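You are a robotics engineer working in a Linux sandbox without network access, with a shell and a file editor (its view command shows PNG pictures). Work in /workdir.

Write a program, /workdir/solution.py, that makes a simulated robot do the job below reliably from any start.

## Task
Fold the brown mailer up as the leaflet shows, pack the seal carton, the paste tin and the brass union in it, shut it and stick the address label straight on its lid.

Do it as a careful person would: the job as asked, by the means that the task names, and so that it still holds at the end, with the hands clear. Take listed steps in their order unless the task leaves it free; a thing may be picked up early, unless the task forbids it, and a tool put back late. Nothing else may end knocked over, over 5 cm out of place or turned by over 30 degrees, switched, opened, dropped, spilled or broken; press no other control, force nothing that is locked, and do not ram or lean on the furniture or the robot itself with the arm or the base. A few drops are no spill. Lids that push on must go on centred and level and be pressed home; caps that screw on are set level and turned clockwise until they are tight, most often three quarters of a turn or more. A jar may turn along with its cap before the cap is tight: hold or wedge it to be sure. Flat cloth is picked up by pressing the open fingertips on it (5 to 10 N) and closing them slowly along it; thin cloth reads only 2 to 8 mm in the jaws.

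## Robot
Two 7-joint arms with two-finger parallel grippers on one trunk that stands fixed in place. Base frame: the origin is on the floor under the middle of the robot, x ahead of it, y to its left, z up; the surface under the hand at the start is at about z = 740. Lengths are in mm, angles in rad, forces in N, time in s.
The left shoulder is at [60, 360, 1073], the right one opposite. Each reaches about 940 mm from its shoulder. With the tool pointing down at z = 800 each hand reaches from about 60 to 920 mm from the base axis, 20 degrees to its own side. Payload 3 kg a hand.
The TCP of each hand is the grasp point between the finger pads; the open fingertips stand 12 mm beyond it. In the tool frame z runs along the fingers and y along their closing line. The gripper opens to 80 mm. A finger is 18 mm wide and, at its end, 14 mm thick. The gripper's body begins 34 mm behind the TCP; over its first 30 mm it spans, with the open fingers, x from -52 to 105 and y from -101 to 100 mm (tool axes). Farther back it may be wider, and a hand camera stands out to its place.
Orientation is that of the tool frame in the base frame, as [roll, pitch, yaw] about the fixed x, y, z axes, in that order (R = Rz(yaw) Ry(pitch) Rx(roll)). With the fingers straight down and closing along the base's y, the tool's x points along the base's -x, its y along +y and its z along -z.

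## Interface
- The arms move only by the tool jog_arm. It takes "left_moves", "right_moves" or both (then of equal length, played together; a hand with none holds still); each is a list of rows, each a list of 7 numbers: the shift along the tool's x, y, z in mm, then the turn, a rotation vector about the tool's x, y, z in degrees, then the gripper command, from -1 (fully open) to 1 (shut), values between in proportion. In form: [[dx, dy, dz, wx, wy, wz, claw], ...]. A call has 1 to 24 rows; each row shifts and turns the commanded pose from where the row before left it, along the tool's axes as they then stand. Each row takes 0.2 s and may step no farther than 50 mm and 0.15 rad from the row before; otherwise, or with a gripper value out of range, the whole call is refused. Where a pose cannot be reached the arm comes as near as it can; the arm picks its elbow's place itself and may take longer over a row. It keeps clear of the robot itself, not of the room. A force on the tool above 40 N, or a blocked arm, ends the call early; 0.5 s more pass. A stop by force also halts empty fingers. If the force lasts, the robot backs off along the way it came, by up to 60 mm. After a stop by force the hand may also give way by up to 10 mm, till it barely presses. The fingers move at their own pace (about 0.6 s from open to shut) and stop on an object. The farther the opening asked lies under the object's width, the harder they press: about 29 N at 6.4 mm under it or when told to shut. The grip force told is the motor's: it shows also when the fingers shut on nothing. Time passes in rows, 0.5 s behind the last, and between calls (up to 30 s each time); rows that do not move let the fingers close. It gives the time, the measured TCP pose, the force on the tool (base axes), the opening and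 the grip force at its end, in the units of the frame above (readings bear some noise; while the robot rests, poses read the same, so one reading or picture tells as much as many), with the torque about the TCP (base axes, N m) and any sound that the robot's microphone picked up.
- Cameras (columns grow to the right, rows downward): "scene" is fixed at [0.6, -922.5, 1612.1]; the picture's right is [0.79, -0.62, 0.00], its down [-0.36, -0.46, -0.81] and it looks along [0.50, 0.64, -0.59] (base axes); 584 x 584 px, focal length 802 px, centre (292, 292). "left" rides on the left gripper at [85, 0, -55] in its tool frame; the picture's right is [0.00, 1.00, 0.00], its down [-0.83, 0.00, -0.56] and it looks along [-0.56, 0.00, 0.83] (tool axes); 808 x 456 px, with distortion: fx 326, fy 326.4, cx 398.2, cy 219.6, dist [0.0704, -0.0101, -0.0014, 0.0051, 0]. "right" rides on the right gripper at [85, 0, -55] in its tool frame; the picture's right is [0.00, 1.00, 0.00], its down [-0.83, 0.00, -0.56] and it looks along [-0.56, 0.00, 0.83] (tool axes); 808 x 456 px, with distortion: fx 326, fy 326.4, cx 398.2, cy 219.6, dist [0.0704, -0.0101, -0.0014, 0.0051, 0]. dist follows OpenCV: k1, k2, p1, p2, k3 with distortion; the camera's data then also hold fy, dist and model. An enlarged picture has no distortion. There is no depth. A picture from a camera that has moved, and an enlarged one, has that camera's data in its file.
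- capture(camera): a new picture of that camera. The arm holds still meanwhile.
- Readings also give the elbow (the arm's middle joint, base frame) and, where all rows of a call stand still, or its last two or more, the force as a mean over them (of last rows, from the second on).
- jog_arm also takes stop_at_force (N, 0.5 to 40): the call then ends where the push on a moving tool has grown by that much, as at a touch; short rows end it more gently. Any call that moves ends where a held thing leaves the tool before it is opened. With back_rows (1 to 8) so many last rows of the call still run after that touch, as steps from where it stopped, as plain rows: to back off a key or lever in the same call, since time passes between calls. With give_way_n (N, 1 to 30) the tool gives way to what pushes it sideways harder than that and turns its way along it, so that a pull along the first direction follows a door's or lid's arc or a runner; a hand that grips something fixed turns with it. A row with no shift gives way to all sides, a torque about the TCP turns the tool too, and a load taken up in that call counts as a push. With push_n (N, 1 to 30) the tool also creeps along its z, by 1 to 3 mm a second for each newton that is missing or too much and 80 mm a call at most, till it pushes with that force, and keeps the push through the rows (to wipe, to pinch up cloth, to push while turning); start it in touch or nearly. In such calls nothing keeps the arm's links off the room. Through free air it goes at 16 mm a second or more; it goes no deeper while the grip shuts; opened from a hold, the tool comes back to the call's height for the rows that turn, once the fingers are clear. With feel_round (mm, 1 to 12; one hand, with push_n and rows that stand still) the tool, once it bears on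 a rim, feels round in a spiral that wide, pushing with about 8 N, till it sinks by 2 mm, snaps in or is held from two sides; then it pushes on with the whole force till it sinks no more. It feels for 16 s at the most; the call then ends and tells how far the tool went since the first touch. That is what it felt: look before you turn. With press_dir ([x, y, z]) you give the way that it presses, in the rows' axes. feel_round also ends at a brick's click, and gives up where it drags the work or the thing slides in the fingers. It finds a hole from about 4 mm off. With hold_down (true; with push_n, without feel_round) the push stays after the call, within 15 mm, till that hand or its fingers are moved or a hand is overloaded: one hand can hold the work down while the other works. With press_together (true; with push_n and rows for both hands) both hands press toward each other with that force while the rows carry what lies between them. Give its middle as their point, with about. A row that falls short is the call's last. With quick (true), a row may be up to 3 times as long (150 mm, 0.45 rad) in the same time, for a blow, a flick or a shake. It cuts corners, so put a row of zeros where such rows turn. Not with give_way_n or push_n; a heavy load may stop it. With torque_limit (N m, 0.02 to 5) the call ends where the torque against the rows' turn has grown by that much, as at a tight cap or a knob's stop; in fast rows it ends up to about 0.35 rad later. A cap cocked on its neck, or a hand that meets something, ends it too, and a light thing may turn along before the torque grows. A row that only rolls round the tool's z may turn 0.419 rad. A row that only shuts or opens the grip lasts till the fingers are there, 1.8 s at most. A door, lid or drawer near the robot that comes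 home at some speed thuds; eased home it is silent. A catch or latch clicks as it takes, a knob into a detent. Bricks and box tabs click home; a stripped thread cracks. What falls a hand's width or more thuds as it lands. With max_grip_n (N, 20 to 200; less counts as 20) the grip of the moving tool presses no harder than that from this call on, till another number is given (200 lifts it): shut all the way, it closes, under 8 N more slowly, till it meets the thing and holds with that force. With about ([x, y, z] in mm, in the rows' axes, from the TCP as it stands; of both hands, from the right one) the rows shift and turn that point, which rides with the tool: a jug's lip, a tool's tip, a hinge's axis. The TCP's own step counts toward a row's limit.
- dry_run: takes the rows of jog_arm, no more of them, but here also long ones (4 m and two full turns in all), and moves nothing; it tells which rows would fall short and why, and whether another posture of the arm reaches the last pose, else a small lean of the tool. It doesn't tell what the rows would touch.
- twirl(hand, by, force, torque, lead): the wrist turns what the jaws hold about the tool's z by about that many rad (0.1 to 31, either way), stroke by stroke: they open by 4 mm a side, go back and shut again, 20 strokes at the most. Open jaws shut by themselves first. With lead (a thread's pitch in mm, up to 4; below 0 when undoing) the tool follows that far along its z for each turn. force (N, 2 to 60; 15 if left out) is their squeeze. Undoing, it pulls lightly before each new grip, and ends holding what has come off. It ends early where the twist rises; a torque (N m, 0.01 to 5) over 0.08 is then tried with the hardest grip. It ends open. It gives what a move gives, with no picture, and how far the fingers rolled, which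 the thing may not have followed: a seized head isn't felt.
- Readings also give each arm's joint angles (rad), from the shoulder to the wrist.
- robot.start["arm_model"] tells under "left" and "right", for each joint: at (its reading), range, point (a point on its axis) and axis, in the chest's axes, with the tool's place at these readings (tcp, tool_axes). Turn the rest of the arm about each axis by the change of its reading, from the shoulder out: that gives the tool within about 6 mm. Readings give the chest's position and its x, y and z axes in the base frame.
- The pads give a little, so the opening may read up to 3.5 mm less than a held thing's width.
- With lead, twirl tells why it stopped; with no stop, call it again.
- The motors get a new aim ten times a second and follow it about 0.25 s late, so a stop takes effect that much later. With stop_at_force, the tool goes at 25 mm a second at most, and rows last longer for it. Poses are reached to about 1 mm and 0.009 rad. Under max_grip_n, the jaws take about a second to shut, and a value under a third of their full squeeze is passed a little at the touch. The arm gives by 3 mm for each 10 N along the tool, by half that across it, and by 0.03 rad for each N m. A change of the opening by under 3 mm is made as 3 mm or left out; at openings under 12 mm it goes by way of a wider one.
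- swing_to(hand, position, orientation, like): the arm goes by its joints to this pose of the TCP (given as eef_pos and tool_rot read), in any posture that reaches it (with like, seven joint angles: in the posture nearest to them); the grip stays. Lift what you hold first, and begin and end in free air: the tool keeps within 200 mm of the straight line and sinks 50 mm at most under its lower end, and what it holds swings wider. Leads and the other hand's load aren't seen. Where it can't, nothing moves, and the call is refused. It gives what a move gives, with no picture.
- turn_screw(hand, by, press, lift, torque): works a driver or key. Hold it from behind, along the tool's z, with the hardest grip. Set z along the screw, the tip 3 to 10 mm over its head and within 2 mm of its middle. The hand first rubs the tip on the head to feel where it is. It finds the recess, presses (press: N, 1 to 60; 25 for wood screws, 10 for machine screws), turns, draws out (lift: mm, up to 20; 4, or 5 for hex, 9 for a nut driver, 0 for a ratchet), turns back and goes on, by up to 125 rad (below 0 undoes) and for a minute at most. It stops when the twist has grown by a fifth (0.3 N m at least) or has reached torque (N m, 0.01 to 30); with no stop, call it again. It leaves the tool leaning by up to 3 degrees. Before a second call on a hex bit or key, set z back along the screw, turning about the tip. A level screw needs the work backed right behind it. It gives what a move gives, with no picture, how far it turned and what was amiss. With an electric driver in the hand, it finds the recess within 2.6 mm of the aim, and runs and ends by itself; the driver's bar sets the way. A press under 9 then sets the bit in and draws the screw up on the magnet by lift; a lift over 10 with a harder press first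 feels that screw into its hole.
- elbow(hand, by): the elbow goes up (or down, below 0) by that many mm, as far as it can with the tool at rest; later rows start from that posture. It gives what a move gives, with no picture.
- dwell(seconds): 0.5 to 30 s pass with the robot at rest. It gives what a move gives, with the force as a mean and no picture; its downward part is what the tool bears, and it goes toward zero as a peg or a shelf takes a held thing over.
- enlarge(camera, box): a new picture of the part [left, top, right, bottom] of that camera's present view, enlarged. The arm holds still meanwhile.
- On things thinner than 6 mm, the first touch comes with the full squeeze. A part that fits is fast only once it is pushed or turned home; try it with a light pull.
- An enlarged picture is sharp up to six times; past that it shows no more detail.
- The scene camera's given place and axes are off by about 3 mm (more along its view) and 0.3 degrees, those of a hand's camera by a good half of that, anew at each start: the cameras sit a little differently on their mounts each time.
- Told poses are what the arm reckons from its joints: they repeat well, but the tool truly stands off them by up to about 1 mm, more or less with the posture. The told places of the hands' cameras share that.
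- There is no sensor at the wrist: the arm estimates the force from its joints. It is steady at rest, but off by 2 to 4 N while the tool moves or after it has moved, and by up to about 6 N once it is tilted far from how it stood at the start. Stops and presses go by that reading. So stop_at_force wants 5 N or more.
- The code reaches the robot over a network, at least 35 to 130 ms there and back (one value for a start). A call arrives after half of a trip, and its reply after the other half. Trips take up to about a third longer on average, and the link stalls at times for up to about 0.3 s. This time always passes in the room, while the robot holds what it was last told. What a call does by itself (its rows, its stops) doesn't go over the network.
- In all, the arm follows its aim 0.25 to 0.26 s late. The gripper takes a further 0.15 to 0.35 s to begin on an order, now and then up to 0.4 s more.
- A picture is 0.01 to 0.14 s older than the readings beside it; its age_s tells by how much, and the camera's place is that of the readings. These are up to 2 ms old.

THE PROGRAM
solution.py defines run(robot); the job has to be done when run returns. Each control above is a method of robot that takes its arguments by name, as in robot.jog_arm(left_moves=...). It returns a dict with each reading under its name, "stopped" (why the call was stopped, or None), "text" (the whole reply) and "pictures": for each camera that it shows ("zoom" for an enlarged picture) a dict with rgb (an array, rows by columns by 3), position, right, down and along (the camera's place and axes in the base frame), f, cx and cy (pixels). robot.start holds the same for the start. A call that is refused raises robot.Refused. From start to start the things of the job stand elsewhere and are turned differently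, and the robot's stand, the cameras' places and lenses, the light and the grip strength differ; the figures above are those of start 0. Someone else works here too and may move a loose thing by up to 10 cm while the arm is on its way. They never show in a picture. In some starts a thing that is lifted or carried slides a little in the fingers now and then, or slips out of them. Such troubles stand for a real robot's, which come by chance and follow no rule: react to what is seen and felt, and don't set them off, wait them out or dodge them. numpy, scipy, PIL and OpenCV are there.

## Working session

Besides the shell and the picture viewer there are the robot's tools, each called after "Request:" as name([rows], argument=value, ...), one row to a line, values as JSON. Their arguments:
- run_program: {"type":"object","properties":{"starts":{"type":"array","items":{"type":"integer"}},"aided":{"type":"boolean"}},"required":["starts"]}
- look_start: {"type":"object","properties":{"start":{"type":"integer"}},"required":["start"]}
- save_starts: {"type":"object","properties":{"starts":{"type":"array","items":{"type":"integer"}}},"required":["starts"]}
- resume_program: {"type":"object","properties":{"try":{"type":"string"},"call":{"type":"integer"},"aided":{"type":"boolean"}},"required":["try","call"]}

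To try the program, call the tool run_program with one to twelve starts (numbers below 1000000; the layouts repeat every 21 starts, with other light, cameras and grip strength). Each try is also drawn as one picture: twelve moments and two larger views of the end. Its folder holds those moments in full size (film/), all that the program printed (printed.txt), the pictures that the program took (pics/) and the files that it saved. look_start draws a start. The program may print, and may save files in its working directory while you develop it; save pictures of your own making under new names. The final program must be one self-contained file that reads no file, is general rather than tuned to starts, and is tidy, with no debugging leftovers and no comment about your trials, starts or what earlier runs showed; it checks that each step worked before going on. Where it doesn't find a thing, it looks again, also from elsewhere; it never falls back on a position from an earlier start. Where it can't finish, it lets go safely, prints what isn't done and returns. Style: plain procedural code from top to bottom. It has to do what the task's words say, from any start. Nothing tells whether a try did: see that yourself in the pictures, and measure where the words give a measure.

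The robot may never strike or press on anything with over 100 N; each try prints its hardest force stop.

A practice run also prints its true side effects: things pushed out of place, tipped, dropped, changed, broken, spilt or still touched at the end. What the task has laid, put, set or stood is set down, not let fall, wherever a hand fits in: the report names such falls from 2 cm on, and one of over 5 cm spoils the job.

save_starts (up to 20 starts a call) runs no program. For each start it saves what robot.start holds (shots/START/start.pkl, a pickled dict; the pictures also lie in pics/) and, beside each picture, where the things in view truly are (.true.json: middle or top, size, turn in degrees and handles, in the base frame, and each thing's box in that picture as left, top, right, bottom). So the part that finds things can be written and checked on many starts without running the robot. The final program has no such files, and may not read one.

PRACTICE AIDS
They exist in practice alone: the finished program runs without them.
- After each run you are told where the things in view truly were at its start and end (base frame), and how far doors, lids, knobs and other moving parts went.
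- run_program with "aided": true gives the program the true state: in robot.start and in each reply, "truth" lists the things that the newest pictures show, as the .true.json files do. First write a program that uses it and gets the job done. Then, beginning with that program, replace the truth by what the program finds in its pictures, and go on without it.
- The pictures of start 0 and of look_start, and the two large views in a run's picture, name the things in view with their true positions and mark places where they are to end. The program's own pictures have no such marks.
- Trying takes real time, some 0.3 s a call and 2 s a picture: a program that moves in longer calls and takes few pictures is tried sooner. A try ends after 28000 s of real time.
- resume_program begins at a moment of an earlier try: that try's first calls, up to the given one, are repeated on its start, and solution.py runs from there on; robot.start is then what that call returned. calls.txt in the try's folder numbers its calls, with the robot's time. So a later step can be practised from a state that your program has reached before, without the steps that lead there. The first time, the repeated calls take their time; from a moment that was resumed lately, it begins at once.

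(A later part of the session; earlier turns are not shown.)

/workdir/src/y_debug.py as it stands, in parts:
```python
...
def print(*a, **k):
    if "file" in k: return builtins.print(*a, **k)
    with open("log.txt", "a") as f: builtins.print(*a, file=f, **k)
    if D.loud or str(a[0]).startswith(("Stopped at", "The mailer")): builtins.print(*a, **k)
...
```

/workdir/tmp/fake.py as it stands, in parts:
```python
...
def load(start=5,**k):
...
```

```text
truly, at the start (base frame, mm): brown mailer middle [652.0, -99.0, 741.0], turned -1.0 degrees; seal carton middle [858.0, 159.0, 748.0], turned 73.0 degrees; brown mailer inside top [652.0, -95.0, 743.0], turned -1.0 degrees; paste tin middle [509.0, 237.0, 748.0], turned 138.0 degrees; brass union middle [712.0, 218.0, 748.0], turned 166.0 degrees; address label middle [592.0, -377.0, 815.0], turned -62.0 degrees; brown mailer left front ear middle [537.0, -177.0, 741.0], turned to -0.0 degrees (shut 90.0, open 0.0); brown mailer left outer wall middle [529.0, -96.0, 741.0], turned to -0.0 degrees (shut 90.0, open 0.0); brown mailer left wall top middle [497.0, -95.0, 741.0], turned to 0.0 degrees (shut 90.0, open 0.0); brown mailer left inner wall middle [465.0, -94.0, 741.0], turned to 0.0 degrees (shut 90.0, open 0.0); brown mailer front wall middle [650.0, -181.0, 741.0], turned to 0.0 degrees (shut 90.0, open 0.0); label feeder middle [632.0, -355.0, 777.0], turned -62.0 degrees; brown mailer left back ear middle [541.0, -15.0, 741.0], turned to 0.0 degrees (shut 90.0, open 0.0); brown mailer left lid wing middle [553.0, 68.0, 741.0], turned to 0.0 degrees (shut 90.0, open 0.0); brown mailer tuck flap middle [658.0, 142.0, 741.0], turned to -0.0 degrees (shut 90.0, open 0.0); brown mailer back wall middle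 [654.0, -16.0, 741.0], turned to -0.0 degrees (shut 90.0, open 0.0)
truly, at the end (base frame, mm): address label middle [565.0, 163.0, 799.0], turned -85.0 degrees; brown mailer right wall top middle [575.0, 73.0, 799.0], turned to 92.2 degrees (shut 90.0, open 0.0); brown mailer left wall top middle [558.0, 253.0, 800.0], turned to 90.1 degrees (shut 90.0, open 0.0); brown mailer right outer wall middle [576.0, 70.0, 771.0], turned to 89.5 degrees (shut 90.0, open 0.0); brown mailer right lid wing middle [576.0, 83.0, 776.0], turned to 93.7 degrees (shut 90.0, open 0.0); brown mailer left outer wall middle [558.0, 256.0, 771.0], turned to 89.5 degrees (shut 90.0, open 0.0); brown mailer right inner wall middle [575.0, 77.0, 771.0], turned to 87.1 degrees (shut 90.0, open 0.0); brown mailer left lid wing middle [560.0, 243.0, 776.0], turned to 94.2 degrees (shut 90.0, open 0.0); brown mailer left inner wall middle [559.0, 249.0, 771.0], turned to 89.2 degrees (shut 90.0, open 0.0); brown mailer lid middle [567.0, 163.0, 797.0], turned to 91.5 degrees (shut 90.0, open 0.0); brown mailer back wall middle [620.0, 168.0, 771.0], turned to 91.0 degrees (shut 90.0, open 0.0); brown mailer front wall middle [513.0, 158.0, 770.0], turned to 89.4 degrees (shut 90.0, open 0.0); brown mailer tuck flap middle [516.0, 158.0, 769.0], turned to 88.0 degrees (shut 90.0, open 0.0); label feeder middle [632.0, -355.0, 777.0], turned -62.0 degrees
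truly, parts that move: brown mailer left front ear turns from 90 (shut) to 0 (open) degrees: -0 at the start, -0 to 161.8 on the way, 89.5 at the end; brown mailer left outer wall turns from 90 (shut) to 0 (open) degrees: -0 at the start, -0 to 90.5 on the way, 89.5 at the end; brown mailer left wall top turns from 90 (shut) to 0 (open) degrees: 0 at the start, 0 to 99.2 on the way, 90.1 at the end; brown mailer left inner wall turns from 90 (shut) to 0 (open) degrees: 0 at the start, 0 to 116.8 on the way, 89.2 at the end; brown mailer front wall turns from 90 (shut) to 0 (open) degrees: 0 at the start, 0 to 116.8 on the way, 89.4 at the end; brown mailer left back ear turns from 90 (shut) to 0 (open) degrees: 0 at the start, -27.6 to 158.4 on the way, 89.5 at the end; brown mailer left lid wing turns from 90 (shut) to 0 (open) degrees: 0 at the start, 0 to 160.9 on the way, 94.2 at the end; brown mailer tuck flap turns from 90 (shut) to 0 (open) degrees: -0 at the start, -0 to 116 on the way, 88 at the end
The mailer is folded, packed, shut and labelled.

start 3019: the program ran to its end; ended at 1505 s after 905 calls; force stops 0; side effects: none; picture: runs/106_start3019/film.png
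truly, at the start (base frame, mm): brown mailer middle [594.0, -58.0, 741.0], turned 79.0 degrees; seal carton middle [735.0, 274.0, 748.0], turned -177.0 degrees; brown mailer inside top [590.0, -57.0, 743.0], turned 79.0 degrees; paste tin middle [915.0, 228.0, 748.0], turned -104.0 degrees; brass union middle [623.0, 350.0, 748.0], turned 54.0 degrees; address label middle [636.0, -330.0, 815.0], turned -114.0 degrees; brown mailer left front ear middle [653.0, -185.0, 741.0], turned to -0.0 degrees (shut 90.0, open 0.0); brown mailer left outer wall middle [571.0, -179.0, 741.0], turned to -0.0 degrees (shut 90.0, open 0.0); brown mailer left wall top middle [565.0, -210.0, 741.0], turned to 0.0 degrees (shut 90.0, open 0.0); label feeder middle [678.0, -349.0, 777.0], turned -114.0 degrees; brown mailer left inner wall middle [559.0, -242.0, 741.0], turned to 0.0 degrees (shut 90.0, open 0.0); brown mailer front wall middle [675.0, -74.0, 741.0], turned to 0.0 degrees (shut 90.0, open 0.0); brown mailer left back ear middle [493.0, -154.0, 741.0], turned to 0.0 degrees (shut 90.0, open 0.0); brown mailer back wall middle [513.0, -43.0, 741.0], turned to -0.0 degrees (shut 90.0, open 0.0); brown mailer right inner wall middle [629.0, 125.0, 741.0], turned to 0.0 degrees (shut 90.0, open 0.0); brown mailer right wall top middle [623.0, 94.0, 741.0], turned to 0.0 degrees (shut 90.0, open 0.0)
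truly, at the end (base frame, mm): address label middle [556.0, 165.0, 799.0], turned -88.0 degrees; brown mailer left wall top middle [554.0, 255.0, 799.0], turned to 90.8 degrees (shut 90.0, open 0.0); brown mailer right wall top middle [561.0, 75.0, 799.0], turned to 91.8 degrees (shut 90.0, open 0.0); brown mailer left outer wall middle [554.0, 259.0, 771.0], turned to 89.5 degrees (shut 90.0, open 0.0); brown mailer right outer wall middle [561.0, 72.0, 771.0], turned to 89.5 degrees (shut 90.0, open 0.0); brown mailer left lid wing middle [555.0, 246.0, 776.0], turned to 93.9 degrees (shut 90.0, open 0.0); brown mailer right lid wing middle [562.0, 85.0, 776.0], turned to 93.7 degrees (shut 90.0, open 0.0); brown mailer left inner wall middle [554.0, 251.0, 771.0], turned to 88.5 degrees (shut 90.0, open 0.0); brown mailer right inner wall middle [561.0, 79.0, 771.0], turned to 87.5 degrees (shut 90.0, open 0.0); brown mailer lid middle [558.0, 165.0, 797.0], turned to 91.5 degrees (shut 90.0, open 0.0); brown mailer back wall middle [611.0, 167.0, 771.0], turned to 91.1 degrees (shut 90.0, open 0.0); brown mailer front wall middle [504.0, 163.0, 770.0], turned to 89.4 degrees (shut 90.0, open 0.0); brown mailer tuck flap middle [507.0, 163.0, 769.0], turned to 88.0 degrees (shut 90.0, open 0.0); label feeder middle [678.0, -349.0, 777.0], turned -114.0 degrees
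truly, parts that move: brown mailer left front ear turns from 90 (shut) to 0 (open) degrees: -0 at the start, -0 to 159.4 on the way, 89.5 at the end; brown mailer left outer wall turns from 90 (shut) to 0 (open) degrees: -0 at the start, -0 to 90.5 on the way, 89.5 at the end; brown mailer left wall top turns from 90 (shut) to 0 (open) degrees: 0 at the start, 0 to 99.3 on the way, 90.8 at the end; brown mailer left inner wall turns from 90 (shut) to 0 (open) degrees: 0 at the start, 0 to 115 on the way, 88.5 at the end; brown mailer front wall turns from 90 (shut) to 0 (open) degrees: 0 at the start, 0 to 116.7 on the way, 89.4 at the end; brown mailer left back ear turns from 90 (shut) to 0 (open) degrees: 0 at the start, -20.1 to 156.2 on the way, 89.5 at the end; brown mailer back wall turns from 90 (shut) to 0 (open) degrees: -0 at the start, -0 to 145 on the way, 91.1 at the end; brown mailer right inner wall turns from 90 (shut) to 0 (open) degrees: 0 at the start, 0 to 108 on the way, 87.5 at the end
The mailer is folded, packed, shut and labelled.
```

```bash
cd /workdir; cmp solution.py tmp/final_106.py && cmp solution.py runs/106_start3019/solution.py && echo same; grep -nE 'open\(|pickle|truth|\bD\.|report\(|log\(|checkpoint' solution.py; python3 - <<'E'
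import json,glob,cv2,numpy as np
ims=[]
for r in sorted(glob.glob('runs/106_start*')):
    c=[]
    for f in sorted(glob.glob(r+'/pics/*_left.json'),key=lambda f:int(f.split('/')[-1].split('_')[0])):
        j=json.load(open(f)); p=j['position']
        if abs(p[2]-992)<6 and abs(j['right'][0])>0.9: c.append(f)
    im=cv2.imread(c[-1].replace('.json','.png'))[:, 150:660].copy()
    cv2.putText(im,r[-4:],(8,30),0,1,(0,0,255),2); ims.append(cv2.resize(im,(340,304)))
cv2.imwrite('tmp/a.png',np.vstack([np.hstack(ims[:5]),np.hstack(ims[5:])]))
# label x,y,yaw; lid x,y; right and left outer wall
T={3010:(553,154,-82,554,158,566,65,542,250),3011:(559,159,-82,556,160,569,68,541,253),3012:(556,159,-85,557,157,565,64,547,250),3013:(563,152,-85,561,153,569,60,553,246),3014:(555,153,-85,551,156,559,62,543,249),3015:(560,163,-84,562,163,571,70,552,256),3016:(562,207,-83,563,209,574,116,552,301),3017:(564,151,-85,564,151,571,58,555,244),3018:(565,163,-85,567,163,576,70,558,256),3019:(556,165,-88,558,165,561,72,554,259)}
for k,t in T.items(): print(k,'off %.1f mm'%np.hypot(t[0]-t[3],t[1]-t[4]),'turn %.1f deg'%(t[2]-np.degrees(np.arctan2(t[6]-t[8],t[5]-t[7]))))
E
```

```text
same
322:    view.light = np.log(green / np.median(green[bare]))
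3010 off 4.1 mm turn 0.6 deg
3011 off 3.2 mm turn -0.6 deg
3012 off 2.2 mm turn -0.5 deg
3013 off 2.2 mm turn 0.1 deg
3014 off 5.0 mm turn 0.1 deg
3015 off 2.0 mm turn 0.2 deg
3016 off 2.2 mm turn 0.2 deg
3017 off 0.0 mm turn 0.1 deg
3018 off 2.0 mm turn -0.5 deg
3019 off 2.0 mm turn -0.1 deg
```

View /workdir/tmp/a.png

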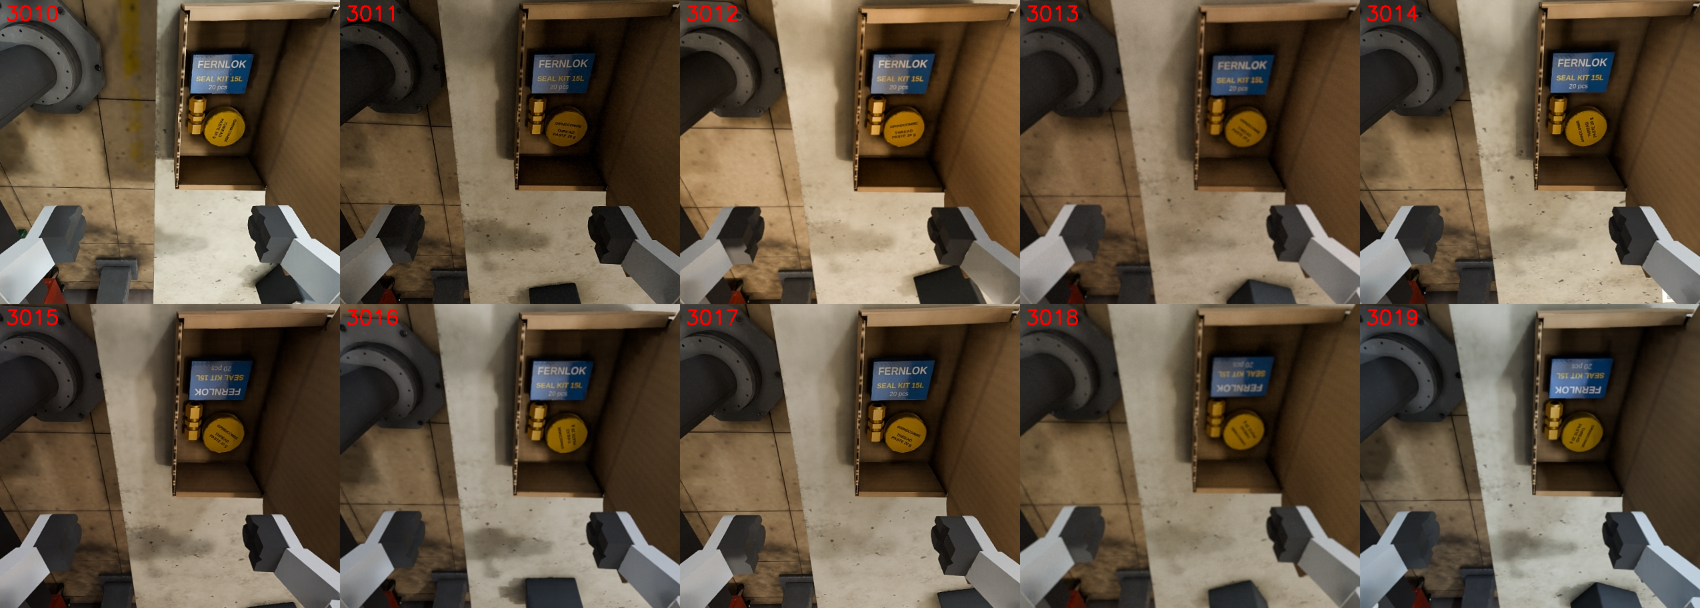

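View /workdir/runs/106_start3016/film.png

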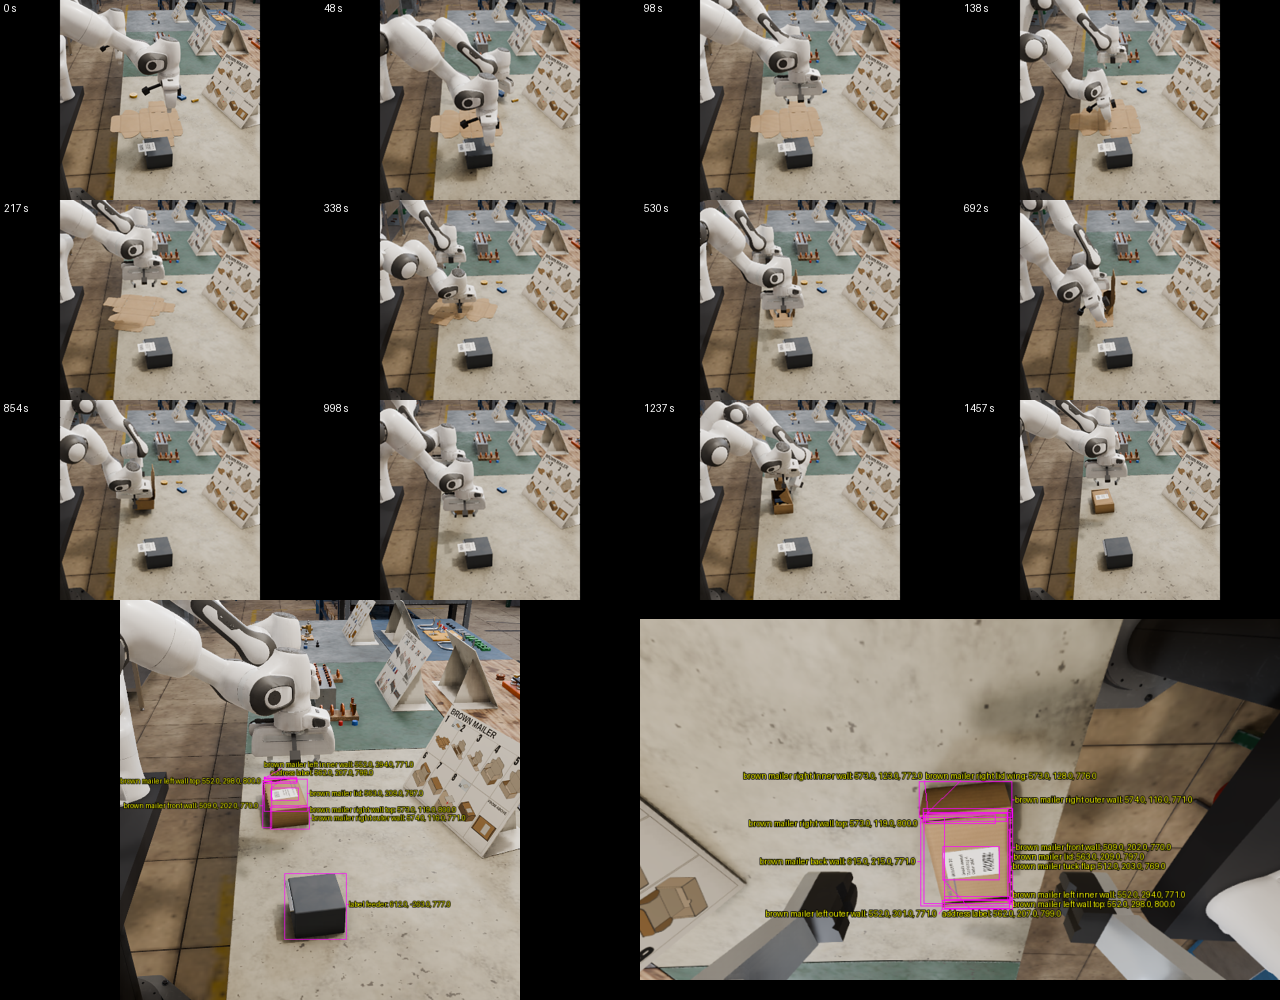

